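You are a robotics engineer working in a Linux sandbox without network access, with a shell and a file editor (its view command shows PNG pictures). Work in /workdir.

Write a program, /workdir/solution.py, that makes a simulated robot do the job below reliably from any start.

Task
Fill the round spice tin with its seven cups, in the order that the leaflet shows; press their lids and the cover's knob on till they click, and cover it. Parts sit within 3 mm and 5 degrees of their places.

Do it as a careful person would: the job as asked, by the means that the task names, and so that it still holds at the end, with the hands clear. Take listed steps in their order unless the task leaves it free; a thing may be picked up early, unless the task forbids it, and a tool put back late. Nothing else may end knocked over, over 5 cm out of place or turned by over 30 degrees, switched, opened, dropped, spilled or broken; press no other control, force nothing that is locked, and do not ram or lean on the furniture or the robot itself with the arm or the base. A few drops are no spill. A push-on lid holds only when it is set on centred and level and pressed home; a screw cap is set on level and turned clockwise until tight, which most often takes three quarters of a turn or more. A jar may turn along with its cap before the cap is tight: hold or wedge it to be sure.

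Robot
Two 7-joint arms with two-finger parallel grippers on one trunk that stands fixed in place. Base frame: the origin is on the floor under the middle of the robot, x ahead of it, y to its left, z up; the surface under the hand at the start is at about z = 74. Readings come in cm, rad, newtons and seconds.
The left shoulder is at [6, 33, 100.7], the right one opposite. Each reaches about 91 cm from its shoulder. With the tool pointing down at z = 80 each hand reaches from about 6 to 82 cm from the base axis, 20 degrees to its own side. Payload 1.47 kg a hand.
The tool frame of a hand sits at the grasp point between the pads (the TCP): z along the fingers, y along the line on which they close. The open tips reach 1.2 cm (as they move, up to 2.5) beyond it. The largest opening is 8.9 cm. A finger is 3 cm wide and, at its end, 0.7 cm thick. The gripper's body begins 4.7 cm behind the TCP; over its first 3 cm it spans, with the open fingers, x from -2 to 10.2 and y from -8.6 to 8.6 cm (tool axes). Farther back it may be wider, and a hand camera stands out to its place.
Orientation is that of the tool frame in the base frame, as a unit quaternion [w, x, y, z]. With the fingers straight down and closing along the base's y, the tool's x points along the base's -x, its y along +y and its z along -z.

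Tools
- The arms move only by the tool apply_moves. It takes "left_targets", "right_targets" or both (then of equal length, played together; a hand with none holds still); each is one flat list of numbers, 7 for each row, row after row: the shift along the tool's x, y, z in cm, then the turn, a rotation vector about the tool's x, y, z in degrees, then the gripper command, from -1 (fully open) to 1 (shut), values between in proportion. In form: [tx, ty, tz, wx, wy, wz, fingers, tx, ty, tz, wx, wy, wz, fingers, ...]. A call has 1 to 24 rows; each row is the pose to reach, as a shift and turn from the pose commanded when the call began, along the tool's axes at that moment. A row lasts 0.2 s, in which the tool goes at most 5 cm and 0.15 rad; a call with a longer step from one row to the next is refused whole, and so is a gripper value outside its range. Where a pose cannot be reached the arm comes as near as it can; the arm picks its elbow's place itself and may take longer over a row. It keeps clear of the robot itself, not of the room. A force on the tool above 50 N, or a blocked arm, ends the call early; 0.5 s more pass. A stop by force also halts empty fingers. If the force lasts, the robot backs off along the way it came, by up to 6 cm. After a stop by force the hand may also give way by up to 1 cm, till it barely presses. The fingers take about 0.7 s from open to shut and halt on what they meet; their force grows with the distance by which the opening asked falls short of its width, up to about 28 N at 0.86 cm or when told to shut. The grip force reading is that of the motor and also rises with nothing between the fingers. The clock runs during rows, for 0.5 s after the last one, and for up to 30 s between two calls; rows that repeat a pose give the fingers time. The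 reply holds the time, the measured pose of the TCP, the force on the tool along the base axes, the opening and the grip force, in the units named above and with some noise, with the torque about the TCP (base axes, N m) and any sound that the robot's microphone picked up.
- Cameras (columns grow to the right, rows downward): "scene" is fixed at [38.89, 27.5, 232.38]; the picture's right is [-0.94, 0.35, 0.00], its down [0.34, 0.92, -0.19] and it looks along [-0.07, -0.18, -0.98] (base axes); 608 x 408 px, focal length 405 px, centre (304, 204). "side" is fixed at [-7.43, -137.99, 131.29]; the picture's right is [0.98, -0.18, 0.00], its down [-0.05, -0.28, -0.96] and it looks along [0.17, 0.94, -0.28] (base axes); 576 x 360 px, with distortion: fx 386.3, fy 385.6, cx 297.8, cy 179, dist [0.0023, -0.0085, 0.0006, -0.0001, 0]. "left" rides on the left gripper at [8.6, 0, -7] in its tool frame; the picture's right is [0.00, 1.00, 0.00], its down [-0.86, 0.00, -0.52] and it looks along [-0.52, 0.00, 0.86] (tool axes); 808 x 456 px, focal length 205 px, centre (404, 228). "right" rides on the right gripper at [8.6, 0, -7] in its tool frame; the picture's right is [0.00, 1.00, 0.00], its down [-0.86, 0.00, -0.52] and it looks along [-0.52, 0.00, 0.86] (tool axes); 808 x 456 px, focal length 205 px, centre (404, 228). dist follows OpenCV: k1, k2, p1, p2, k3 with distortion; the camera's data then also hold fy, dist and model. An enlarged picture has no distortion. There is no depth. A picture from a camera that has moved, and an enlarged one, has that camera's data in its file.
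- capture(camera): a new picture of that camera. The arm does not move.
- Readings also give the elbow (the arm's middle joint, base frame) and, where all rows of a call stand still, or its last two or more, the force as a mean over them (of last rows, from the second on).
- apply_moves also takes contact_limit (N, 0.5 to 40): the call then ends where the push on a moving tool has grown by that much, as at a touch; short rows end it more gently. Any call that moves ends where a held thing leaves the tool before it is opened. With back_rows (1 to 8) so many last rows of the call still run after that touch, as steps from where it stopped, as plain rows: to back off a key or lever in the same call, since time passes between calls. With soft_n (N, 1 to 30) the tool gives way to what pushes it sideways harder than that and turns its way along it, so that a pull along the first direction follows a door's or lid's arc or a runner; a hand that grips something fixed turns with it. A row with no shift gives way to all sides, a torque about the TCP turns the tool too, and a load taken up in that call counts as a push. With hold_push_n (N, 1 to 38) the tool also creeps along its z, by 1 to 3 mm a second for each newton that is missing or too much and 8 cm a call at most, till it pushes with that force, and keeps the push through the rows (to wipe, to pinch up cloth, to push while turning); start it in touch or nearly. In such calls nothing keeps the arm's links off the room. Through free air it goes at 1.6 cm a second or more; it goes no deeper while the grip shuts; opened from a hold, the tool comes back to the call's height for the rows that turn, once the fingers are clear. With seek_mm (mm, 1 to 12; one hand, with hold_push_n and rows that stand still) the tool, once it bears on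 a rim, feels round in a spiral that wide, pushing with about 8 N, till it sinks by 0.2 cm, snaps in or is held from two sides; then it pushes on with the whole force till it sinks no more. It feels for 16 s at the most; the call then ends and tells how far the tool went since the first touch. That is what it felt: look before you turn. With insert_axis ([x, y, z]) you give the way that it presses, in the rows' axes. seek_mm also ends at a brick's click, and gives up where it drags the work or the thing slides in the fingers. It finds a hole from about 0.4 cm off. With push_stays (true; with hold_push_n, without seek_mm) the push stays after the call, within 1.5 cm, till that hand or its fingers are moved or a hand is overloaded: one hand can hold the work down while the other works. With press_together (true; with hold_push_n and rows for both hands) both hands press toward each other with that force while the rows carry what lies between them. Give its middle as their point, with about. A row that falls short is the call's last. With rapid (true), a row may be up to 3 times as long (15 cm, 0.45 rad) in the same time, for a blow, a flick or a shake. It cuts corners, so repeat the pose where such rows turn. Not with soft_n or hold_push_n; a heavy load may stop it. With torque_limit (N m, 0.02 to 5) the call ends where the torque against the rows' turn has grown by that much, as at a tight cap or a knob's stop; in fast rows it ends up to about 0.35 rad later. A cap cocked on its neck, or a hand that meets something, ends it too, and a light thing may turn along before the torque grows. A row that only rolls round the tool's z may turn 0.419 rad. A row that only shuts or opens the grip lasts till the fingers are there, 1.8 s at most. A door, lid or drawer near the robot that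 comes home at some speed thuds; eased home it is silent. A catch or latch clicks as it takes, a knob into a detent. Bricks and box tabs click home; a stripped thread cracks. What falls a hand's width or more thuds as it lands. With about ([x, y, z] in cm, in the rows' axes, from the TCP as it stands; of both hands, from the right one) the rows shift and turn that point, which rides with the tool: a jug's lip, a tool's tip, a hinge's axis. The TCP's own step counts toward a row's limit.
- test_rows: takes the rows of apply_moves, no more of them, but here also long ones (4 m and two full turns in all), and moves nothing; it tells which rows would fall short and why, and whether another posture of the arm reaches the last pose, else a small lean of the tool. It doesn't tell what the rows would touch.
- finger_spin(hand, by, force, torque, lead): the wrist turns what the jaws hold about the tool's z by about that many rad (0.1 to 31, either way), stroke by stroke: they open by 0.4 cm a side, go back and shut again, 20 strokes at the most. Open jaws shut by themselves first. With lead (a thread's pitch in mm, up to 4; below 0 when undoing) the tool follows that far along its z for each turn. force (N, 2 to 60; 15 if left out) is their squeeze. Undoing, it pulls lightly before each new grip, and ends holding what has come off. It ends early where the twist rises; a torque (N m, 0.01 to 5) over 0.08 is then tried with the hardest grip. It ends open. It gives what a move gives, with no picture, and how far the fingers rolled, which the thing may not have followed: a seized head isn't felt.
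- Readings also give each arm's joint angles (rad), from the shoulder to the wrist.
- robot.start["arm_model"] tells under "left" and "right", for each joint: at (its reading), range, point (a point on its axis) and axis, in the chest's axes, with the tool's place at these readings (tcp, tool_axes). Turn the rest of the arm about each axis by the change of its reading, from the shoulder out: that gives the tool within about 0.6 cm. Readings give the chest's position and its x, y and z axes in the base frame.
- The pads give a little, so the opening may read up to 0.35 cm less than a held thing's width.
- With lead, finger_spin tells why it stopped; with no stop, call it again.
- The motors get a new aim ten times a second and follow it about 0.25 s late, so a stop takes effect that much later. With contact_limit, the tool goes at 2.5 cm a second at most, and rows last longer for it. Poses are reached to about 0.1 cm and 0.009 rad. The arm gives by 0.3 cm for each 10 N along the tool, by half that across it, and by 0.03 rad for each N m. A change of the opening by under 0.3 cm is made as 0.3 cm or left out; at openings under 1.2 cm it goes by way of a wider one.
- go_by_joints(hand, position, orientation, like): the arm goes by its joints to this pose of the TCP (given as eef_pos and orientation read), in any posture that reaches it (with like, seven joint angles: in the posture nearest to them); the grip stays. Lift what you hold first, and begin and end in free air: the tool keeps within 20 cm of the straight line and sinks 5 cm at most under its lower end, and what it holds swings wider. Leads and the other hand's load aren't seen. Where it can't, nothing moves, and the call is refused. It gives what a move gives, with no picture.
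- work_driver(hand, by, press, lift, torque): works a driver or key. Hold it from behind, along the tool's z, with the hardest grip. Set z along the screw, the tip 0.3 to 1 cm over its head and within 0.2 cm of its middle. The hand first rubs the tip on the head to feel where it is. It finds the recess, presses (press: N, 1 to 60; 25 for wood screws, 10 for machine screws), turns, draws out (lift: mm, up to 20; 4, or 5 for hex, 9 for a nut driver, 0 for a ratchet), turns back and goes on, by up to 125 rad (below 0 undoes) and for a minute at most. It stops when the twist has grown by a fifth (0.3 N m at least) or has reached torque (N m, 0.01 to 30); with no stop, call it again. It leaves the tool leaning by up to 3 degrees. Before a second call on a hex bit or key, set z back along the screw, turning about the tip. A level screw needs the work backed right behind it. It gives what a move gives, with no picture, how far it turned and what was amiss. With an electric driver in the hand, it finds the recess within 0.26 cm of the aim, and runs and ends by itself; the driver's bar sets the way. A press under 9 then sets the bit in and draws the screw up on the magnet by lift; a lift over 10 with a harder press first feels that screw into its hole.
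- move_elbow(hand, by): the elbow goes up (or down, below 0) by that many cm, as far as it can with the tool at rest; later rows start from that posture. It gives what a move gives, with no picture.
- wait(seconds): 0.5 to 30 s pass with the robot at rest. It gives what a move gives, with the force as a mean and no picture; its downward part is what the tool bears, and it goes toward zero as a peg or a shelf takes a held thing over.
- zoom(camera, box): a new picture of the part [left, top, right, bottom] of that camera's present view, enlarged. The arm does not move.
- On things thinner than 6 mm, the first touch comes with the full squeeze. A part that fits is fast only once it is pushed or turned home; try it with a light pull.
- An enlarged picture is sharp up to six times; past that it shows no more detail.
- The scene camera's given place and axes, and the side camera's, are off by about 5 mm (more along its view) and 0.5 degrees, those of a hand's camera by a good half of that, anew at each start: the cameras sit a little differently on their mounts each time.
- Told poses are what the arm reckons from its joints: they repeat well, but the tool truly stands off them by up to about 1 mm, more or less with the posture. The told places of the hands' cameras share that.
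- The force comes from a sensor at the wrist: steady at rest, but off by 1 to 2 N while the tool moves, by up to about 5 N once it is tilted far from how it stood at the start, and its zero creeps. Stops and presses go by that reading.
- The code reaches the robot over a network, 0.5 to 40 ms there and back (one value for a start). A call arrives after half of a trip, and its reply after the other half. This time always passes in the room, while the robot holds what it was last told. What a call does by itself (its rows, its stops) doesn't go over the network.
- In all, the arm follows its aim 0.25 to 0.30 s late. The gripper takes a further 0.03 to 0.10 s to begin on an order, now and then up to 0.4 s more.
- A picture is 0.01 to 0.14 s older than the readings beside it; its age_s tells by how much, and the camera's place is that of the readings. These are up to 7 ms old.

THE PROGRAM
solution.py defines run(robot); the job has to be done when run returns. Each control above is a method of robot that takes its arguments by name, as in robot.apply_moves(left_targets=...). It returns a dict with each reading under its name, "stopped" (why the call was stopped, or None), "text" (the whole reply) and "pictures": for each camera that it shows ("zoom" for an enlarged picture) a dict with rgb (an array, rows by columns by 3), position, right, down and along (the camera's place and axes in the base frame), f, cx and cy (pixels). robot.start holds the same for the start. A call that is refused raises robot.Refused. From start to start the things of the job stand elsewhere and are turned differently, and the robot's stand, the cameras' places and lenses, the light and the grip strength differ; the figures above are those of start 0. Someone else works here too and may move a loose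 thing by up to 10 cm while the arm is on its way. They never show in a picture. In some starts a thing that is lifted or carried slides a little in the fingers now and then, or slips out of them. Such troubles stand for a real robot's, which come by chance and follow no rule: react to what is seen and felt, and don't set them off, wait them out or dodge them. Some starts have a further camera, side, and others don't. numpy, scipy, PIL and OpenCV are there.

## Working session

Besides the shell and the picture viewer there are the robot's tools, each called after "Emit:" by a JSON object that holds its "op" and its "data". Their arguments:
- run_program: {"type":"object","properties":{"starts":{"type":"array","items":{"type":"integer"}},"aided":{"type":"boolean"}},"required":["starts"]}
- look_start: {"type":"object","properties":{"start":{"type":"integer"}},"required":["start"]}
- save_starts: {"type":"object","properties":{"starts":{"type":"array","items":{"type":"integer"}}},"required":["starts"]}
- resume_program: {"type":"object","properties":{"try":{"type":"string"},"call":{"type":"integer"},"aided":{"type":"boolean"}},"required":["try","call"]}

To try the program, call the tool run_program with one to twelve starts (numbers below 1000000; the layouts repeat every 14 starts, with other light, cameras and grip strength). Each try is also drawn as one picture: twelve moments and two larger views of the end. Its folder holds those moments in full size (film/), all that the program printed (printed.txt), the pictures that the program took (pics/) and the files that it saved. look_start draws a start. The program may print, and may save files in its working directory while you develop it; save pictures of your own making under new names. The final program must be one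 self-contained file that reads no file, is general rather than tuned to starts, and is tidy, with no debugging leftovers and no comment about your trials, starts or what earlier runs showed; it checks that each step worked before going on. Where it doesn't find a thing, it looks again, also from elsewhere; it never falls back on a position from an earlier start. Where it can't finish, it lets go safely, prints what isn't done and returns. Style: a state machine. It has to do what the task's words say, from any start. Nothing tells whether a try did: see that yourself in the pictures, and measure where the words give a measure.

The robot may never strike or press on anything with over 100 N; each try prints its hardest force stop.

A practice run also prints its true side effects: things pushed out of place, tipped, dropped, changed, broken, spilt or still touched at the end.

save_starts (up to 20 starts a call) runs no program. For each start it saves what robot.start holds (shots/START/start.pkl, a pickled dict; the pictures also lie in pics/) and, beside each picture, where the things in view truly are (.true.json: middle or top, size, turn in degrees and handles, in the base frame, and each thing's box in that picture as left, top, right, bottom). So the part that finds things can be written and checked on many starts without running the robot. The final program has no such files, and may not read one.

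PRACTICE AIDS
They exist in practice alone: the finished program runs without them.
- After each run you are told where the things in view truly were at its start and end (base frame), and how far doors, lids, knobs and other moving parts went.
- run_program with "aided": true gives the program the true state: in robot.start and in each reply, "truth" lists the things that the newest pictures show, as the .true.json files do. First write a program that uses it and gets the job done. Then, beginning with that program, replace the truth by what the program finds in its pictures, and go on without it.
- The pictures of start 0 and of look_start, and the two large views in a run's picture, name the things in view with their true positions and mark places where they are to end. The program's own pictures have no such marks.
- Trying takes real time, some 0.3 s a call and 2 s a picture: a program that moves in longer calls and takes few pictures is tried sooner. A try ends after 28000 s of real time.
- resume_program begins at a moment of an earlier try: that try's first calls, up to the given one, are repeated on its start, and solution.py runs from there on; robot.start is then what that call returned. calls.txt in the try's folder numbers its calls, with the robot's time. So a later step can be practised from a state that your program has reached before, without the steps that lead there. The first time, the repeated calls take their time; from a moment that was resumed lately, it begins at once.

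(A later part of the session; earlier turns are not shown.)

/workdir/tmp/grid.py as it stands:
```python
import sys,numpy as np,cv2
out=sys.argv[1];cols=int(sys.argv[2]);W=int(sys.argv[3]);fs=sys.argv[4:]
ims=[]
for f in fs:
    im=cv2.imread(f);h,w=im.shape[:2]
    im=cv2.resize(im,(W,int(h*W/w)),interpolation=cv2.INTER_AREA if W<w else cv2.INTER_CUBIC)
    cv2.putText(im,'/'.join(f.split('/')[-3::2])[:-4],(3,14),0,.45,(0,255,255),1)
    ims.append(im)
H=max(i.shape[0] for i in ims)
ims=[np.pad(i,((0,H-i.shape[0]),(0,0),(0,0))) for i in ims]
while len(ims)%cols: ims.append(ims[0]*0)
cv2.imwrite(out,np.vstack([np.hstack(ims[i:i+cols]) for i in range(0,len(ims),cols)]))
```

View /workdir/tmp/g.png

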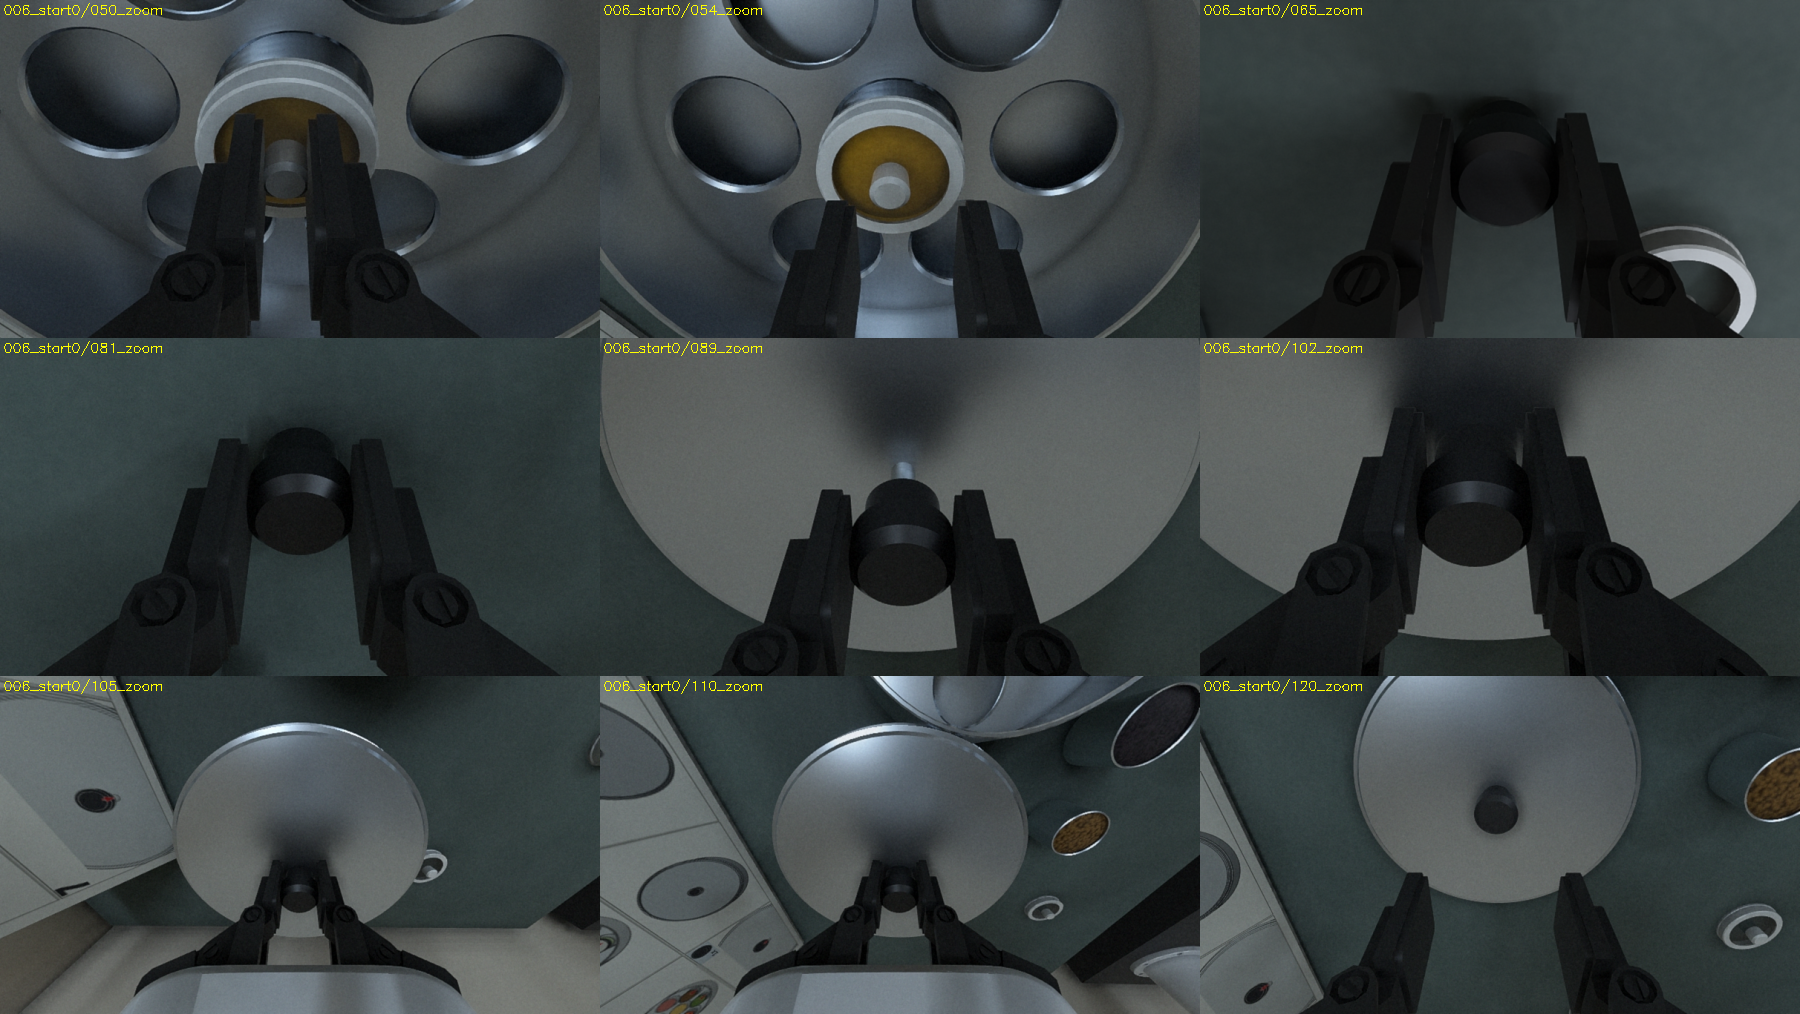

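```bash
cd /workdir; cat > lib1.py <<'E'
import numpy as np, cv2
from scipy.spatial.transform import Rotation
def attitude(yaw, lean):
    cy, sy, cl, sl = np.cos(np.radians(yaw)), np.sin(np.radians(yaw)), np.cos(np.radians(lean)), np.sin(np.radians(lean))
    return np.array([[cy*cl, sy, cy*sl],[sy*cl, -cy, sy*sl],[sl, 0, -cl]])
def ext(w):
    s=(3.5465-(4.44-w/2))/5.5
    return 1.2+5.5*np.sqrt(1-s*s)-4.204
class Hand:
    def __init__(s,robot,name):
        s.robot,s.name=robot,name
        m=robot.start['arm_model'][name] if 'arm_model' in robot.start else None
        s.shoulder=np.array([6,33 if name=='left' else -33,100.7]);s.sign=1 if name=='left' else -1
        s.read(robot.start);s.sync();s.opening=s.width
    def read(s,r):
        s.r=r;n=s.name
        s.pos=np.array(r[n+'_eef_pos']);w,x,y,z=r[n+'_orientation'];s.rot=Rotation.from_quat([x,y,z,w]).as_matrix()
        s.force=np.array(r[n+'_ft_force']);s.width=r[n+'_grip_width'];s.q=np.array(r[n+'_joint angles'])
    def heading(s,p): return np.degrees(np.arctan2(p[1]-s.shoulder[1],p[0]-s.shoulder[0]))
    def sync(s):
        s.aim,s.aimrot=s.pos.copy(),s.rot.copy()
        yaw=np.degrees(np.arctan2(s.rot[0,1],-s.rot[1,1]));near=s.heading(s.pos)+s.sign*np.degrees(s.q[6])
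        s.yaw=near+(yaw-near+180)%360-180;s.lean=np.degrees(np.arctan2(s.rot[2,0],-s.rot[2,2]))
    def go(s,p=None,yaw=None,lean=None,opening=None,step=4.5,hold=0,quiet=False,**kw):
        p=s.aim if p is None else np.array(p,float);yaw=s.yaw if yaw is None else yaw;lean=s.lean if lean is None else lean
        if opening is not None:s.opening=opening
        n=int(max(1,np.ceil(np.linalg.norm(p-s.aim)/step),np.ceil(np.hypot(yaw-s.yaw,lean-s.lean)/7.5)))
        P=[(s.aim+(p-s.aim)*k/n,s.yaw+(yaw-s.yaw)*k/n,s.lean+(lean-s.lean)*k/n) for k in range(1,n+1)];P+=[P[-1]]*hold
        for i in range(0,len(P),24):
            rows=[]
            for pp,y,l in P[i:i+24]:
                rows+=[*(s.aimrot.T@(pp-s.aim)),*Rotation.from_matrix(s.aimrot.T@attitude(y,l)).as_rotvec(degrees=True),np.clip(1-2*s.opening/8.88,-1,1)]
            r=s.robot.apply_moves(**{s.name+'_targets':[float(x) for x in rows]},**kw);s.read(r)
            s.aim,s.yaw,s.lean=pp.copy(),y,l;s.aimrot=attitude(y,l)
            if r['stopped'] or 'out of reach' in r['text']: s.sync();break
        if not quiet:
            extra={k:v for k,v in r.items() if not k.startswith(('left_','right_','chest','stopped')) and 'joints allow' not in k and k not in('text','truth','pictures','clock')}
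            print(f"t={r['clock']} {s.name} p={s.pos} e={(s.pos-p).round(2)} r={Rotation.from_matrix(attitude(yaw,lean).T@s.rot).as_rotvec(degrees=True).round(1)} f={s.force} w={s.width} q={s.q.round(2)} el={r[s.name+'_elbow']} {(r['stopped'] or '')[:90]} {extra or ''}")
        return r
    def snap(s,P,mag):
        R=s.rot@np.array([[0,1,0],[-.857,0,-.515],[-.515,0,.857]]).T
        d=(np.array(P)-s.pos-s.rot@[8.6,0,-7])@R
        u,v=404+204.7*d[0]/d[2],228+204.7*d[1]/d[2];w,h=404/mag,228/mag
        u=np.clip(u,w,808-w);v=np.clip(v,h,456-h)
        return s.robot.zoom(camera=s.name,box=[int(u-w),int(v-h),int(u+w),int(v+h)])
E
cat > exp.py <<'E'
def run(robot):
    L=Hand(robot,'left');R=Hand(robot,'right')
    box=[167,0,641,268]
    R.go([40,-22,110],0,10,8.88); robot.zoom(camera='right',box=box)
    R.go([60,-22,110],0,28); robot.zoom(camera='right',box=box)
    R.go([35,-40,105],0,5)
    L.go([40,28,110],0,10,8.88); robot.zoom(camera='left',box=box)
    L.go([55,25,110],0,28); robot.zoom(camera='left',box=box)
    L.go([58,20,103],0,65); robot.zoom(camera='left',box=box)
E
cat lib1.py exp.py > solution.py
```

```text
(no output)
```

Emit:
{"op": "run_program", "data": {"starts": [0,1,2,3,4,5,6], "aided": true}}

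```text
start 0: the program ran to its end; ended at 19 s after 12 calls; force stops 0; side effects: none; picture: runs/007_start0/film.png
truly, at the start (base frame, cm): turmeric cup middle [49.8, 9.3, 76.0], turned 69.0 degrees; chilli powder cup middle [79.5, -31.6, 76.0], turned 130.0 degrees; urad dal cup middle [47.4, -14.9, 76.0], turned -18.0 degrees; mustard seed cup middle [48.1, -7.6, 76.0], turned 92.0 degrees; masoor dal cup middle [61.7, -30.0, 76.0], turned 100.0 degrees; cardamom cup middle [34.7, -10.8, 76.0], turned -34.0 degrees; cumin cup middle [48.3, 0.2, 76.0], turned 101.0 degrees; big steel cover middle [71.0, 25.7, 75.2], turned 87.0 degrees; window cup lid middle [53.9, 17.6, 75.0], turned -72.0 degrees; window cup lid middle [41.6, 15.5, 75.0], turned 76.0 degrees; window cup lid middle [53.8, 30.5, 75.0], turned 179.0 degrees; window cup lid middle [91.5, -23.9, 75.0], turned -48.0 degrees; window cup lid middle [63.1, -22.3, 75.0], turned -81.0 degrees; window cup lid middle [71.2, -23.0, 75.0], turned -25.0 degrees; window cup lid middle [62.6, -11.9, 75.0], turned -179.0 degrees; black cover knob middle [76.0, -16.4, 75.4], turned -174.0 degrees
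truly, at the end (base frame, cm): turmeric cup middle [49.8, 9.3, 76.0], turned 69.0 degrees; chilli powder cup middle [79.5, -31.6, 76.0], turned 130.0 degrees; urad dal cup middle [47.4, -14.9, 76.0], turned -18.0 degrees; mustard seed cup middle [48.1, -7.6, 76.0], turned 92.0 degrees; masoor dal cup middle [61.7, -30.0, 76.0], turned 100.0 degrees; cardamom cup middle [34.7, -10.8, 76.0], turned -34.0 degrees; cumin cup middle [48.3, 0.2, 76.0], turned 101.0 degrees; big steel cover middle [71.0, 25.7, 75.2], turned 87.0 degrees; window cup lid middle [53.9, 17.6, 75.0], turned -72.0 degrees; window cup lid middle [41.6, 15.5, 75.0], turned 76.0 degrees; window cup lid middle [53.8, 30.5, 75.0], turned 179.0 degrees; window cup lid middle [91.5, -23.9, 75.0], turned -48.0 degrees; window cup lid middle [63.1, -22.3, 75.0], turned -81.0 degrees; window cup lid middle [71.2, -23.0, 75.0], turned -25.0 degrees; window cup lid middle [62.6, -11.9, 75.0], turned -179.0 degrees; black cover knob middle [76.0, -16.4, 75.4], turned -174.0 degrees
t=6.2 right p=[ 40.04 -22.06 110.  ] e=[ 0.04 -0.06  0.  ] r=[-0.2  0.2  0.1] f=[-0.3 -0.2 -0.4] w=8.88 q=[ 0.48 -0.55 -0.1   2.21 -0.13  1.32  0.42] el=[-3.31, -38.51, 128.41]  
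t=7.8 right p=[ 60.01 -21.98 110.02] e=[0.01 0.02 0.02] r=[-0.2 -0.5 -0.1] f=[-0.2 -0.2  0.5] w=8.88 q=[ 0.42 -0.11 -0.17  1.95 -0.18  0.83  0.33] el=[8.21, -32.99, 130.41]  
t=9.7 right p=[ 34.97 -40.02 104.88] e=[-0.03 -0.02 -0.12] r=[0.  0.2 0. ] f=[-0.7  0.1  0. ] w=8.88 q=[ 0.27 -0.77 -0.37  2.42 -0.26  1.37  0.03] el=[-9.81, -39.31, 125.19]  
t=13.2 left p=[ 38.73  16.62 109.28] e=[ -1.27 -11.38  -0.72] r=[-13.7  -4.6 111.1] f=[ 0.   0.1 -0.2] w=8.88 q=[ 0.38 -0.37  0.04  2.05  0.08  1.47 -1.55] el=[0.61, 34.99, 129.89] stopped in row 12 (left hand): the arm was blocked (forearm on something outside); the com {'the left forearm leant on something, up to 41 N': '', 'hardest press of base, trunk or arm so far': '41 N', 'stops so far': 1}
t=17.0 left p=[ 55.    24.99 109.93] e=[ 0.   -0.01 -0.07] r=[-0.1  0.   0.2] f=[-0.5  0.2  0.8] w=8.88 q=[-0.05 -0.3   0.22  2.15 -0.02  0.81  0.18] el=[2.1, 31.71, 130.19]  {'hardest press of base, trunk or arm so far': '41 N', 'stops so far': 1}
t=18.8 left p=[ 57.95  20.02 102.88] e=[-0.05  0.02 -0.12] r=[ 0.1 -0.3  0.1] f=[-1.4  0.8  2.2] w=8.88 q=[-1.1  -0.57  1.25  2.61 -0.36 -0.43  0.85] el=[4.0, 18.0, 126.31]  {'hardest press of base, trunk or arm so far': '41 N', 'stops so far': 1}

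start 1: the program ran to its end; ended at 20 s after 13 calls; force stops 0; side effects: none; picture: runs/007_start1/film.png
truly, at the start (base frame, cm): turmeric cup middle [45.0, -6.7, 76.0], turned 20.0 degrees; chilli powder cup middle [75.8, -18.5, 76.0], turned 72.0 degrees; urad dal cup middle [35.3, -17.8, 76.0], turned 17.0 degrees; mustard seed cup middle [64.9, -18.2, 76.0], turned 69.0 degrees; masoor dal cup middle [88.7, -38.5, 76.0], turned -166.0 degrees; cardamom cup middle [67.3, -34.1, 76.0], turned 154.0 degrees; cumin cup middle [44.5, -23.5, 76.0], turned 130.0 degrees; big steel cover middle [78.6, 19.2, 75.2], turned 74.0 degrees; window cup lid middle [50.1, 8.3, 75.0], turned 104.0 degrees; window cup lid middle [40.5, 20.3, 75.0], turned -2.0 degrees; window cup lid middle [61.6, 32.4, 75.0], turned 106.0 degrees; window cup lid middle [67.0, -26.9, 75.0], turned 81.0 degrees; window cup lid middle [47.4, -15.6, 75.0], turned 87.0 degrees; window cup lid middle [55.0, -26.9, 75.0], turned 113.0 degrees; window cup lid middle [75.2, -37.3, 75.0], turned -171.0 degrees; black cover knob middle [86.9, -30.4, 75.4], turned 68.0 degrees
truly, at the end (base frame, cm): turmeric cup middle [45.0, -6.7, 76.0], turned 20.0 degrees; chilli powder cup middle [75.8, -18.5, 76.0], turned 72.0 degrees; urad dal cup middle [35.3, -17.8, 76.0], turned 17.0 degrees; mustard seed cup middle [64.9, -18.2, 76.0], turned 69.0 degrees; masoor dal cup middle [88.7, -38.5, 76.0], turned -166.0 degrees; cardamom cup middle [67.3, -34.1, 76.0], turned 154.0 degrees; cumin cup middle [44.5, -23.5, 76.0], turned 130.0 degrees; big steel cover middle [78.6, 19.2, 75.2], turned 74.0 degrees; window cup lid middle [50.1, 8.3, 75.0], turned 104.0 degrees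; window cup lid middle [40.5, 20.3, 75.0], turned -2.0 degrees; window cup lid middle [61.6, 32.4, 75.0], turned 106.0 degrees; window cup lid middle [67.0, -26.9, 75.0], turned 81.0 degrees; window cup lid middle [47.4, -15.6, 75.0], turned 87.0 degrees; window cup lid middle [55.0, -26.9, 75.0], turned 113.0 degrees; window cup lid middle [75.2, -37.3, 75.0], turned -171.0 degrees; black cover knob middle [86.9, -30.4, 75.4], turned 68.0 degrees
t=6.2 right p=[ 40.   -21.97 110.03] e=[0.   0.03 0.03] r=[ 0.1 -0.1  0.1] f=[ 0.   0.4 -0.4] w=8.88 q=[ 0.65 -0.56 -0.22  2.2  -0.19  1.34  0.49] el=[-2.2, -40.59, 128.3]  
t=7.8 right p=[ 60.05 -21.95 110.09] e=[0.05 0.05 0.09] r=[ 0.1 -0.2  0. ] f=[-0.4  0.3 -0.4] w=8.88 q=[ 0.58 -0.11 -0.33  1.95 -0.2   0.83  0.35] el=[8.33, -33.5, 130.38]  
t=9.8 right p=[ 35.02 -39.99 104.95] e=[ 0.02  0.01 -0.05] r=[ 0.1  0.2 -0.1] f=[ 0.2  0.2 -1. ] w=8.88 q=[ 0.42 -0.81 -0.46  2.41 -0.34  1.4   0.12] el=[-9.51, -42.49, 124.29]  
t=16.0 left p=[ 39.97  27.95 110.03] e=[-0.03 -0.05  0.03] r=[ 0.   0.1 -0.1] f=[-0.1  0.1 -0.1] w=8.88 q=[ 0.18 -0.6  -0.01  2.24 -0.04  1.32  0.18] el=[-5.9, 35.21, 127.91]  
t=17.4 left p=[ 55.02  24.96 110.09] e=[ 0.02 -0.04  0.09] r=[ 0.  -0.2 -0.1] f=[0.  0.  0.1] w=8.88 q=[ 0.15 -0.3   0.04  2.14 -0.11  0.82  0.25] el=[2.51, 33.32, 130.3]  
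t=19.9 left p=[ 57.98  19.99 103.08] e=[-0.02 -0.01  0.08] r=[-0.2 -0.1  0.1] f=[-0.1  0.   0.1] w=8.88 q=[-1.18 -0.66  1.23  2.57 -0.65 -0.48  1.15] el=[4.29, 15.71, 124.91]

start 2: the program ran to its end; ended at 20 s after 12 calls; force stops 0; side effects: none; picture: runs/007_start2/film.png
truly, at the start (base frame, cm): turmeric cup middle [45.0, -11.0, 76.0], turned 144.0 degrees; chilli powder cup middle [91.5, -15.7, 76.0], turned 138.0 degrees; urad dal cup middle [51.5, -28.6, 76.0], turned -176.0 degrees; mustard seed cup middle [42.3, 15.1, 76.0], turned -86.0 degrees; masoor dal cup middle [56.0, -19.0, 76.0], turned -145.0 degrees; cardamom cup middle [54.3, -10.8, 76.0], turned 84.0 degrees; cumin cup middle [35.0, -26.2, 76.0], turned 4.0 degrees; big steel cover middle [66.3, 28.9, 75.2], turned 92.0 degrees; window cup lid middle [33.9, 15.9, 75.0], turned 35.0 degrees; window cup lid middle [36.0, 36.4, 75.0], turned -145.0 degrees; window cup lid middle [47.2, 36.8, 75.0], turned 143.0 degrees; window cup lid middle [66.4, -18.6, 75.0], turned 60.0 degrees; window cup lid middle [69.8, -30.3, 75.0], turned 42.0 degrees; window cup lid middle [75.7, -14.6, 75.0], turned 105.0 degrees; window cup lid middle [44.1, -20.8, 75.0], turned -72.0 degrees; black cover knob middle [89.3, -29.8, 75.4], turned -98.0 degrees
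truly, at the end (base frame, cm): turmeric cup middle [45.0, -11.0, 76.0], turned 144.0 degrees; chilli powder cup middle [91.5, -15.7, 76.0], turned 138.0 degrees; urad dal cup middle [51.5, -28.6, 76.0], turned -176.0 degrees; mustard seed cup middle [42.3, 15.1, 76.0], turned -86.0 degrees; masoor dal cup middle [56.0, -19.0, 76.0], turned -145.0 degrees; cardamom cup middle [54.3, -10.8, 76.0], turned 84.0 degrees; cumin cup middle [35.0, -26.2, 76.0], turned 4.0 degrees; big steel cover middle [66.3, 28.9, 75.2], turned 92.0 degrees; window cup lid middle [33.9, 15.9, 75.0], turned 35.0 degrees; window cup lid middle [36.0, 36.4, 75.0], turned -145.0 degrees; window cup lid middle [47.2, 36.8, 75.0], turned 143.0 degrees; window cup lid middle [66.4, -18.6, 75.0], turned 60.0 degrees; window cup lid middle [69.8, -30.3, 75.0], turned 42.0 degrees; window cup lid middle [75.7, -14.6, 75.0], turned 105.0 degrees; window cup lid middle [44.1, -20.8, 75.0], turned -72.0 degrees; black cover knob middle [89.3, -29.8, 75.4], turned -98.0 degrees
t=6.3 right p=[ 40.02 -21.98 110.03] e=[0.02 0.02 0.03] r=[ 0.4  0.1 -0.1] f=[0. 0. 0.] w=8.87 q=[ 0.41 -0.55 -0.04  2.21 -0.08  1.31  0.38] el=[-3.69, -37.49, 128.5]  
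t=8.0 right p=[ 59.98 -22.04 109.89] e=[-0.02 -0.04 -0.11] r=[-0.1 -0.2 -0.1] f=[ 0.   0.2 -0.2] w=8.87 q=[ 0.34 -0.11 -0.1   1.96 -0.17  0.82  0.32] el=[8.0, -32.81, 130.39]  
t=10.8 right p=[ 34.98 -39.98 104.99] e=[-0.02  0.02 -0.01] r=[ 0.1  0.  -0.2] f=[ 0.  -0.1  0.3] w=8.87 q=[ 0.21 -0.75 -0.32  2.42 -0.22  1.36 -0.01] el=[-9.58, -38.0, 125.49]  
t=14.7 left p=[ 41.68  22.02 107.2 ] e=[ 1.68 -5.98 -2.8 ] r=[-9.3 -3.1 64.7] f=[ 0.1 -0.1  0.1] w=8.87 q=[ 0.38 -0.42 -0.11  2.17  0.04  1.32 -0.87] el=[-0.61, 36.19, 129.5] stopped in row 18 (left hand): the arm was blocked; the commanded pose is now the measured {'the left forearm leant on something, up to 24 N': '', 'stops so far': 1}
t=17.3 left p=[ 55.02  25.06 110.08] e=[0.02 0.06 0.08] r=[-0.1 -0.2 -0. ] f=[ 0.1  0.  -0.2] w=8.87 q=[ 0.1  -0.3   0.08  2.14 -0.08  0.82  0.22] el=[2.4, 33.01, 130.3]  {'the left forearm leant on something, up to 9 N': '', 'stops so far': 1}
t=19.8 left p=[ 58.01  20.12 103.07] e=[0.01 0.12 0.07] r=[-0.1 -0.3  0.2] f=[ 0.2 -0.2  0.1] w=8.87 q=[-1.16 -0.63  1.23  2.58 -0.57 -0.46  1.06] el=[4.19, 16.49, 125.39]  {'stops so far': 1}

start 3: the program ran to its end; ended at 20 s after 13 calls; force stops 0; side effects: none; picture: runs/007_start3/film.png
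truly, at the start (base frame, cm): turmeric cup middle [78.1, -28.3, 76.0], turned -154.0 degrees; chilli powder cup middle [62.4, -8.1, 76.0], turned 109.0 degrees; urad dal cup middle [49.5, -20.4, 76.0], turned -18.0 degrees; mustard seed cup middle [38.1, 9.8, 76.0], turned -6.0 degrees; masoor dal cup middle [50.9, -27.7, 76.0], turned -88.0 degrees; cardamom cup middle [65.2, -28.2, 76.0], turned 77.0 degrees; cumin cup middle [37.1, -26.8, 76.0], turned -112.0 degrees; big steel cover middle [64.4, 30.3, 75.2], turned 90.0 degrees; window cup lid middle [49.2, 26.2, 75.0], turned 112.0 degrees; window cup lid middle [36.2, 22.8, 75.0], turned 180.0 degrees; window cup lid middle [32.3, 31.9, 75.0], turned -89.0 degrees; window cup lid middle [42.9, -8.3, 75.0], turned 150.0 degrees; window cup lid middle [51.6, -11.3, 75.0], turned -78.0 degrees; window cup lid middle [71.5, -8.8, 75.0], turned 66.0 degrees; window cup lid middle [68.8, -20.9, 75.0], turned -177.0 degrees; black cover knob middle [43.4, -34.6, 75.4], turned -126.0 degrees
truly, at the end (base frame, cm): turmeric cup middle [78.1, -28.3, 76.0], turned -154.0 degrees; chilli powder cup middle [62.4, -8.1, 76.0], turned 109.0 degrees; urad dal cup middle [49.5, -20.4, 76.0], turned -18.0 degrees; mustard seed cup middle [38.1, 9.8, 76.0], turned -6.0 degrees; masoor dal cup middle [50.9, -27.7, 76.0], turned -88.0 degrees; cardamom cup middle [65.2, -28.2, 76.0], turned 77.0 degrees; cumin cup middle [37.1, -26.8, 76.0], turned -112.0 degrees; big steel cover middle [64.4, 30.3, 75.2], turned 90.0 degrees; window cup lid middle [49.2, 26.2, 75.0], turned 112.0 degrees; window cup lid middle [36.2, 22.8, 75.0], turned 180.0 degrees; window cup lid middle [32.3, 31.9, 75.0], turned -89.0 degrees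; window cup lid middle [42.9, -8.3, 75.0], turned 150.0 degrees; window cup lid middle [51.6, -11.3, 75.0], turned -78.0 degrees; window cup lid middle [71.5, -8.8, 75.0], turned 66.0 degrees; window cup lid middle [68.8, -20.9, 75.0], turned -177.0 degrees; black cover knob middle [43.4, -34.6, 75.4], turned -126.0 degrees
t=6.2 right p=[ 40.07 -22.03 110.  ] e=[ 0.07 -0.03  0.  ] r=[ 0.1 -0.2  0.1] f=[ 0.   0.2 -0.1] w=8.88 q=[ 0.59 -0.55 -0.18  2.2  -0.17  1.33  0.46] el=[-2.61, -39.81, 128.41]  
t=7.8 right p=[ 60.02 -22.04 110.12] e=[ 0.02 -0.04  0.12] r=[ 0.1 -0.2 -0.2] f=[-0.3 -0.1 -0.5] w=8.88 q=[ 0.52 -0.11 -0.28  1.96 -0.19  0.83  0.34] el=[8.2, -33.4, 130.41]  
t=9.9 right p=[ 34.98 -40.04 104.98] e=[-0.02 -0.04 -0.02] r=[0.1 0.  0.2] f=[-0.1  0.2  0. ] w=8.88 q=[ 0.37 -0.8  -0.43  2.41 -0.31  1.39  0.09] el=[-9.6, -41.49, 124.6]  
t=16.1 left p=[ 39.98  27.98 109.99] e=[-0.02 -0.02 -0.01] r=[-0.1  0.4 -0. ] f=[ 0.3 -0.5  0.3] w=8.88 q=[ 0.26 -0.6  -0.07  2.25 -0.08  1.32  0.22] el=[-5.81, 36.5, 127.81]  
t=17.5 left p=[ 54.99  24.95 110.01] e=[-0.01 -0.05  0.01] r=[-0.1 -0.1 -0.1] f=[ 0.5 -0.3  0.2] w=8.88 q=[ 0.24 -0.3  -0.04  2.14 -0.14  0.82  0.27] el=[2.59, 33.98, 130.3]  
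t=20.3 left p=[ 57.97  19.94 103.11] e=[-0.03 -0.06  0.11] r=[ 0.1 -0.  -0.1] f=[ 0.3 -0.2 -0.4] w=8.88 q=[-1.26 -0.78  1.22  2.53 -0.85 -0.55  1.41] el=[4.69, 13.0, 122.71]

start 4: the program ran to its end; ended at 20 s after 13 calls; force stops 0; side effects: none; picture: runs/007_start4/film.png
truly, at the start (base frame, cm): turmeric cup middle [52.2, -3.8, 76.0], turned 126.0 degrees; chilli powder cup middle [67.6, -12.6, 76.0], turned 103.0 degrees; urad dal cup middle [59.1, -19.6, 76.0], turned 95.0 degrees; mustard seed cup middle [46.4, 18.2, 76.0], turned -127.0 degrees; masoor dal cup middle [60.1, -11.4, 76.0], turned 107.0 degrees; cardamom cup middle [49.9, 4.0, 76.0], turned 158.0 degrees; cumin cup middle [80.3, 3.7, 76.0], turned -19.0 degrees; big steel cover middle [68.5, 36.6, 75.2], turned 91.0 degrees; window cup lid middle [51.1, 27.0, 75.0], turned 106.0 degrees; window cup lid middle [37.6, 30.4, 75.0], turned -2.0 degrees; window cup lid middle [40.6, 43.6, 75.0], turned 91.0 degrees; window cup lid middle [51.0, -20.5, 75.0], turned -11.0 degrees; window cup lid middle [76.3, -16.8, 75.0], turned 97.0 degrees; window cup lid middle [77.8, -4.8, 75.0], turned 22.0 degrees; window cup lid middle [92.0, -23.7, 75.0], turned 132.0 degrees; black cover knob middle [45.3, -8.8, 75.4], turned -167.0 degrees
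truly, at the end (base frame, cm): turmeric cup middle [52.2, -3.8, 76.0], turned 126.0 degrees; chilli powder cup middle [67.6, -12.6, 76.0], turned 103.0 degrees; urad dal cup middle [59.1, -19.6, 76.0], turned 95.0 degrees; mustard seed cup middle [46.4, 18.2, 76.0], turned -127.0 degrees; masoor dal cup middle [60.1, -11.4, 76.0], turned 107.0 degrees; cardamom cup middle [49.9, 4.0, 76.0], turned 158.0 degrees; cumin cup middle [80.3, 3.7, 76.0], turned -19.0 degrees; big steel cover middle [68.5, 36.6, 75.2], turned 91.0 degrees; window cup lid middle [51.1, 27.0, 75.0], turned 106.0 degrees; window cup lid middle [37.6, 30.4, 75.0], turned -2.0 degrees; window cup lid middle [40.6, 43.6, 75.0], turned 91.0 degrees; window cup lid middle [51.0, -20.5, 75.0], turned -11.0 degrees; window cup lid middle [76.3, -16.8, 75.0], turned 97.0 degrees; window cup lid middle [77.8, -4.8, 75.0], turned 22.0 degrees; window cup lid middle [92.0, -23.7, 75.0], turned 132.0 degrees; black cover knob middle [45.3, -8.8, 75.4], turned -167.0 degrees
t=6.1 right p=[ 40.04 -22.08 110.  ] e=[ 0.04 -0.08  0.  ] r=[ 0. -0.  0.] f=[-0.1 -0.3  0. ] w=8.88 q=[-0.01 -0.57  0.26  2.2   0.1   1.32  0.2 ] el=[-5.41, -31.51, 128.09]  
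t=8.4 right p=[ 60.01 -22.02 110.07] e=[ 0.01 -0.02  0.07] r=[0.1 0.  0.1] f=[-0.3 -0.3 -0.3] w=8.88 q=[-0.1  -0.12  0.32  1.96 -0.09  0.82  0.27] el=[7.69, -31.5, 130.39]  
t=11.1 right p=[ 35.11 -40.   105.  ] e=[0.11 0.   0.  ] r=[ 0.   0.2 -0.2] f=[-0.3 -0.4  0.2] w=8.88 q=[-0.18 -0.7  -0.06  2.42 -0.02  1.33 -0.22] el=[-8.7, -30.7, 126.52]  
t=17.2 left p=[ 40.04  27.92 109.92] e=[ 0.04 -0.08 -0.08] r=[-0.2 -0.4 -0.1] f=[ 0.  -0.3  0.1] w=8.88 q=[-0.02 -0.6   0.13  2.24  0.06  1.33  0.09] el=[-6.1, 32.1, 127.89]  
t=18.5 left p=[ 55.03  24.97 109.99] e=[ 0.03 -0.03 -0.01] r=[ 0.3 -0.3 -0.1] f=[ 0.1 -0.1  0.2] w=8.88 q=[-0.05 -0.3   0.22  2.14 -0.03  0.82  0.19] el=[2.31, 31.7, 130.21]  
t=20.3 left p=[ 57.98  19.96 102.91] e=[-0.02 -0.04 -0.09] r=[-0.1 -0.   0.1] f=[ 0.  -0.1  0.1] w=8.88 q=[-1.11 -0.57  1.25  2.61 -0.36 -0.44  0.86] el=[4.0, 17.7, 126.19]

start 5: the program ran to its end; ended at 20 s after 13 calls; force stops 0; side effects: none; picture: runs/007_start5/film.png
truly, at the start (base frame, cm): turmeric cup middle [74.2, -14.3, 76.0], turned 116.0 degrees; chilli powder cup middle [82.8, -17.7, 76.0], turned -45.0 degrees; urad dal cup middle [35.4, -9.5, 76.0], turned 133.0 degrees; mustard seed cup middle [45.3, 9.5, 76.0], turned 100.0 degrees; masoor dal cup middle [37.2, 3.4, 76.0], turned 143.0 degrees; cardamom cup middle [58.4, 3.6, 76.0], turned 78.0 degrees; cumin cup middle [55.2, -16.7, 76.0], turned 155.0 degrees; big steel cover middle [67.7, 39.2, 75.2], turned 89.0 degrees; window cup lid middle [62.0, 57.4, 75.0], turned 138.0 degrees; window cup lid middle [50.9, 34.2, 75.0], turned 92.0 degrees; window cup lid middle [34.8, 43.0, 75.0], turned -1.0 degrees; window cup lid middle [73.7, -0.6, 75.0], turned -31.0 degrees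; window cup lid middle [44.7, -15.1, 75.0], turned 92.0 degrees; window cup lid middle [47.2, -0.9, 75.0], turned 37.0 degrees; window cup lid middle [55.8, -8.6, 75.0], turned 113.0 degrees; black cover knob middle [76.8, 9.9, 75.4], turned 19.0 degrees
truly, at the end (base frame, cm): turmeric cup middle [74.2, -14.3, 76.0], turned 116.0 degrees; chilli powder cup middle [82.8, -17.7, 76.0], turned -45.0 degrees; urad dal cup middle [35.4, -9.5, 76.0], turned 133.0 degrees; mustard seed cup middle [45.3, 9.5, 76.0], turned 100.0 degrees; masoor dal cup middle [37.2, 3.4, 76.0], turned 143.0 degrees; cardamom cup middle [58.4, 3.6, 76.0], turned 78.0 degrees; cumin cup middle [55.2, -16.7, 76.0], turned 155.0 degrees; big steel cover middle [67.7, 39.2, 75.2], turned 89.0 degrees; window cup lid middle [62.0, 57.4, 75.0], turned 138.0 degrees; window cup lid middle [50.9, 34.2, 75.0], turned 92.0 degrees; window cup lid middle [34.8, 43.0, 75.0], turned -1.0 degrees; window cup lid middle [73.7, -0.6, 75.0], turned -31.0 degrees; window cup lid middle [44.7, -15.1, 75.0], turned 92.0 degrees; window cup lid middle [47.2, -0.9, 75.0], turned 37.0 degrees; window cup lid middle [55.8, -8.6, 75.0], turned 113.0 degrees; black cover knob middle [76.8, 9.9, 75.4], turned 19.0 degrees
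t=6.2 right p=[ 40.05 -21.98 110.03] e=[0.05 0.02 0.03] r=[-0.1  0.2  0.2] f=[ 0.4  0.  -0.6] w=8.88 q=[ 0.04 -0.56  0.22  2.21  0.08  1.31  0.24] el=[-5.28, -32.31, 128.19]  
t=7.9 right p=[ 60.06 -22.03 110.03] e=[ 0.06 -0.03  0.03] r=[-0.1 -0.5  0.2] f=[ 0.4 -0.2 -0.2] w=8.88 q=[-0.04 -0.11  0.26  1.95 -0.1   0.83  0.28] el=[7.9, -31.68, 130.39]  
t=9.9 right p=[ 34.97 -39.98 104.96] e=[-0.03  0.02 -0.04] r=[ 0.4  0.  -0.3] f=[ 0.8  0.  -0.1] w=8.88 q=[-0.13 -0.7  -0.09  2.42 -0.04  1.33 -0.2 ] el=[-8.89, -31.61, 126.41]  
t=16.1 left p=[ 40.05  27.99 110.08] e=[ 0.05 -0.01  0.08] r=[-0.2 -0.  -0. ] f=[0.  0.1 0.7] w=8.88 q=[ 0.33 -0.6  -0.12  2.24 -0.11  1.33  0.24] el=[-5.39, 37.5, 127.8]  
t=17.6 left p=[ 55.04  24.97 110.03] e=[ 0.04 -0.03  0.03] r=[-0.3 -0.2  0.1] f=[0.2 0.4 0.1] w=8.88 q=[ 0.31 -0.3  -0.1   2.14 -0.16  0.83  0.28] el=[2.78, 34.6, 130.19]  
t=19.5 left p=[ 57.97  20.09 102.85] e=[-0.03  0.09 -0.15] r=[ 0.1 -0.3 -0.2] f=[-0.3  0.6  0.2] w=8.88 q=[-1.24 -0.74  1.22  2.54 -0.79 -0.53  1.33] el=[4.6, 13.9, 123.51]

start 6: the program ran to its end; ended at 20 s after 13 calls; force stops 0; side effects: none; picture: runs/007_start6/film.png
truly, at the start (base frame, cm): turmeric cup middle [71.7, 18.3, 76.0], turned 96.0 degrees; chilli powder cup middle [64.2, 7.9, 76.0], turned -77.0 degrees; urad dal cup middle [59.7, 0.1, 76.0], turned 97.0 degrees; mustard seed cup middle [53.9, 16.1, 76.0], turned 108.0 degrees; masoor dal cup middle [42.4, 4.5, 76.0], turned -171.0 degrees; cardamom cup middle [63.1, 15.2, 76.0], turned 88.0 degrees; cumin cup middle [57.4, 6.8, 76.0], turned 107.0 degrees; big steel cover middle [65.7, 57.1, 75.2], turned 101.0 degrees; window cup lid middle [38.1, 60.0, 75.0], turned -152.0 degrees; window cup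 lid middle [44.6, 29.9, 75.0], turned 38.0 degrees; window cup lid middle [44.3, 44.0, 75.0], turned -8.0 degrees; window cup lid middle [73.9, 10.0, 75.0], turned 111.0 degrees; window cup lid middle [69.0, -1.6, 75.0], turned 81.0 degrees; window cup lid middle [80.5, 18.2, 75.0], turned 107.0 degrees; window cup lid middle [38.5, 15.3, 75.0], turned 158.0 degrees; black cover knob middle [87.5, 7.7, 75.4], turned -98.0 degrees
truly, at the end (base frame, cm): turmeric cup middle [71.7, 18.3, 76.0], turned 96.0 degrees; chilli powder cup middle [64.2, 7.9, 76.0], turned -77.0 degrees; urad dal cup middle [59.7, 0.1, 76.0], turned 97.0 degrees; mustard seed cup middle [53.9, 16.1, 76.0], turned 108.0 degrees; masoor dal cup middle [42.4, 4.5, 76.0], turned -171.0 degrees; cardamom cup middle [63.1, 15.2, 76.0], turned 88.0 degrees; cumin cup middle [57.4, 6.8, 76.0], turned 107.0 degrees; big steel cover middle [65.7, 57.1, 75.2], turned 101.0 degrees; window cup lid middle [38.1, 60.0, 75.0], turned -152.0 degrees; window cup lid middle [44.6, 29.9, 75.0], turned 38.0 degrees; window cup lid middle [44.3, 44.0, 75.0], turned -8.0 degrees; window cup lid middle [73.9, 10.0, 75.0], turned 111.0 degrees; window cup lid middle [69.0, -1.6, 75.0], turned 81.0 degrees; window cup lid middle [80.5, 18.2, 75.0], turned 107.0 degrees; window cup lid middle [38.5, 15.3, 75.0], turned 158.0 degrees; black cover knob middle [87.5, 7.7, 75.4], turned -98.0 degrees
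t=6.2 right p=[ 40.01 -21.98 110.  ] e=[0.01 0.02 0.  ] r=[0.2 0.2 0. ] f=[ 0.5 -0.1 -0.2] w=8.88 q=[-0.01 -0.57  0.26  2.21  0.11  1.32  0.2 ] el=[-5.48, -31.5, 128.09]  
t=8.0 right p=[ 60.03 -21.93 109.92] e=[ 0.03  0.07 -0.08] r=[ 0.1 -0.3 -0.2] f=[ 0.5 -0.3 -0.3] w=8.88 q=[-0.1  -0.11  0.32  1.96 -0.1   0.82  0.27] el=[7.82, -31.5, 130.4]  
t=10.2 right p=[ 35.   -39.97 104.94] e=[ 0.    0.03 -0.06] r=[ 0.1  0.  -0.1] f=[ 0.4 -0.3  0. ] w=8.88 q=[-0.18 -0.7  -0.06  2.42 -0.02  1.33 -0.22] el=[-8.7, -30.7, 126.51]  
t=16.4 left p=[ 40.05  27.98 110.01] e=[ 0.05 -0.02  0.01] r=[ 0.   0.1 -0.2] f=[-0.3 -0.2 -0.3] w=8.88 q=[ 0.71 -0.65 -0.37  2.23 -0.3   1.37  0.43] el=[-3.41, 43.5, 126.9]  
t=17.8 left p=[ 55.03  25.07 110.03] e=[0.03 0.07 0.03] r=[ 0.1 -0.3 -0.1] f=[-0.5 -0.4  0. ] w=8.88 q=[ 0.75 -0.33 -0.48  2.13 -0.36  0.87  0.43] el=[3.9, 38.31, 129.92]  
t=19.6 left p=[ 58.03  20.07 103.03] e=[0.03 0.07 0.03] r=[ 0.1 -0.2 -0.1] f=[-0.2 -0.4 -1.5] w=8.88 q=[ 0.28 -0.19 -0.05  2.34 -2.16  0.25  2.26] el=[5.82, 33.33, 130.51]
```

```bash
cd /workdir; ls runs; cat runs/*_start1/printed.txt
```

```text
002_start0
003_start0
004_start0
005_start0
006_start0
007_start0
007_start1
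007_start2
007_start3
007_start4
007_start5
007_start6
t=6.2 right p=[ 40.   -21.97 110.03] e=[0.   0.03 0.03] r=[ 0.1 -0.1  0.1] f=[ 0.   0.4 -0.4] w=8.88 q=[ 0.65 -0.56 -0.22  2.2  -0.19  1.34  0.49] el=[-2.2, -40.59, 128.3]  
t=7.8 right p=[ 60.05 -21.95 110.09] e=[0.05 0.05 0.09] r=[ 0.1 -0.2  0. ] f=[-0.4  0.3 -0.4] w=8.88 q=[ 0.58 -0.11 -0.33  1.95 -0.2   0.83  0.35] el=[8.33, -33.5, 130.38]  
t=9.8 right p=[ 35.02 -39.99 104.95] e=[ 0.02  0.01 -0.05] r=[ 0.1  0.2 -0.1] f=[ 0.2  0.2 -1. ] w=8.88 q=[ 0.42 -0.81 -0.46  2.41 -0.34  1.4   0.12] el=[-9.51, -42.49, 124.29]  
t=16.0 left p=[ 39.97  27.95 110.03] e=[-0.03 -0.05  0.03] r=[ 0.   0.1 -0.1] f=[-0.1  0.1 -0.1] w=8.88 q=[ 0.18 -0.6  -0.01  2.24 -0.04  1.32  0.18] el=[-5.9, 35.21, 127.91]  
t=17.4 left p=[ 55.02  24.96 110.09] e=[ 0.02 -0.04  0.09] r=[ 0.  -0.2 -0.1] f=[0.  0.  0.1] w=8.88 q=[ 0.15 -0.3   0.04  2.14 -0.11  0.82  0.25] el=[2.51, 33.32, 130.3]  
t=19.9 left p=[ 57.98  19.99 103.08] e=[-0.02 -0.01  0.08] r=[-0.2 -0.1  0.1] f=[-0.1  0.   0.1] w=8.88 q=[-1.18 -0.66  1.23  2.57 -0.65 -0.48  1.15] el=[4.29, 15.71, 124.91]  
```

```bash
cd /workdir; python3 tmp/grid.py tmp/g.png 3 608 runs/007_start0/film/0[6-9]* runs/007_start2/film/0[89]*;  python3 tmp/grid.py tmp/g2.png 3 600 runs/007_start1/pics/*zoom.png runs/007_start6/pics/*zoom.png runs/007_start2/pics/01[0-9]*zoom.png
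```

```text
(no output)
```

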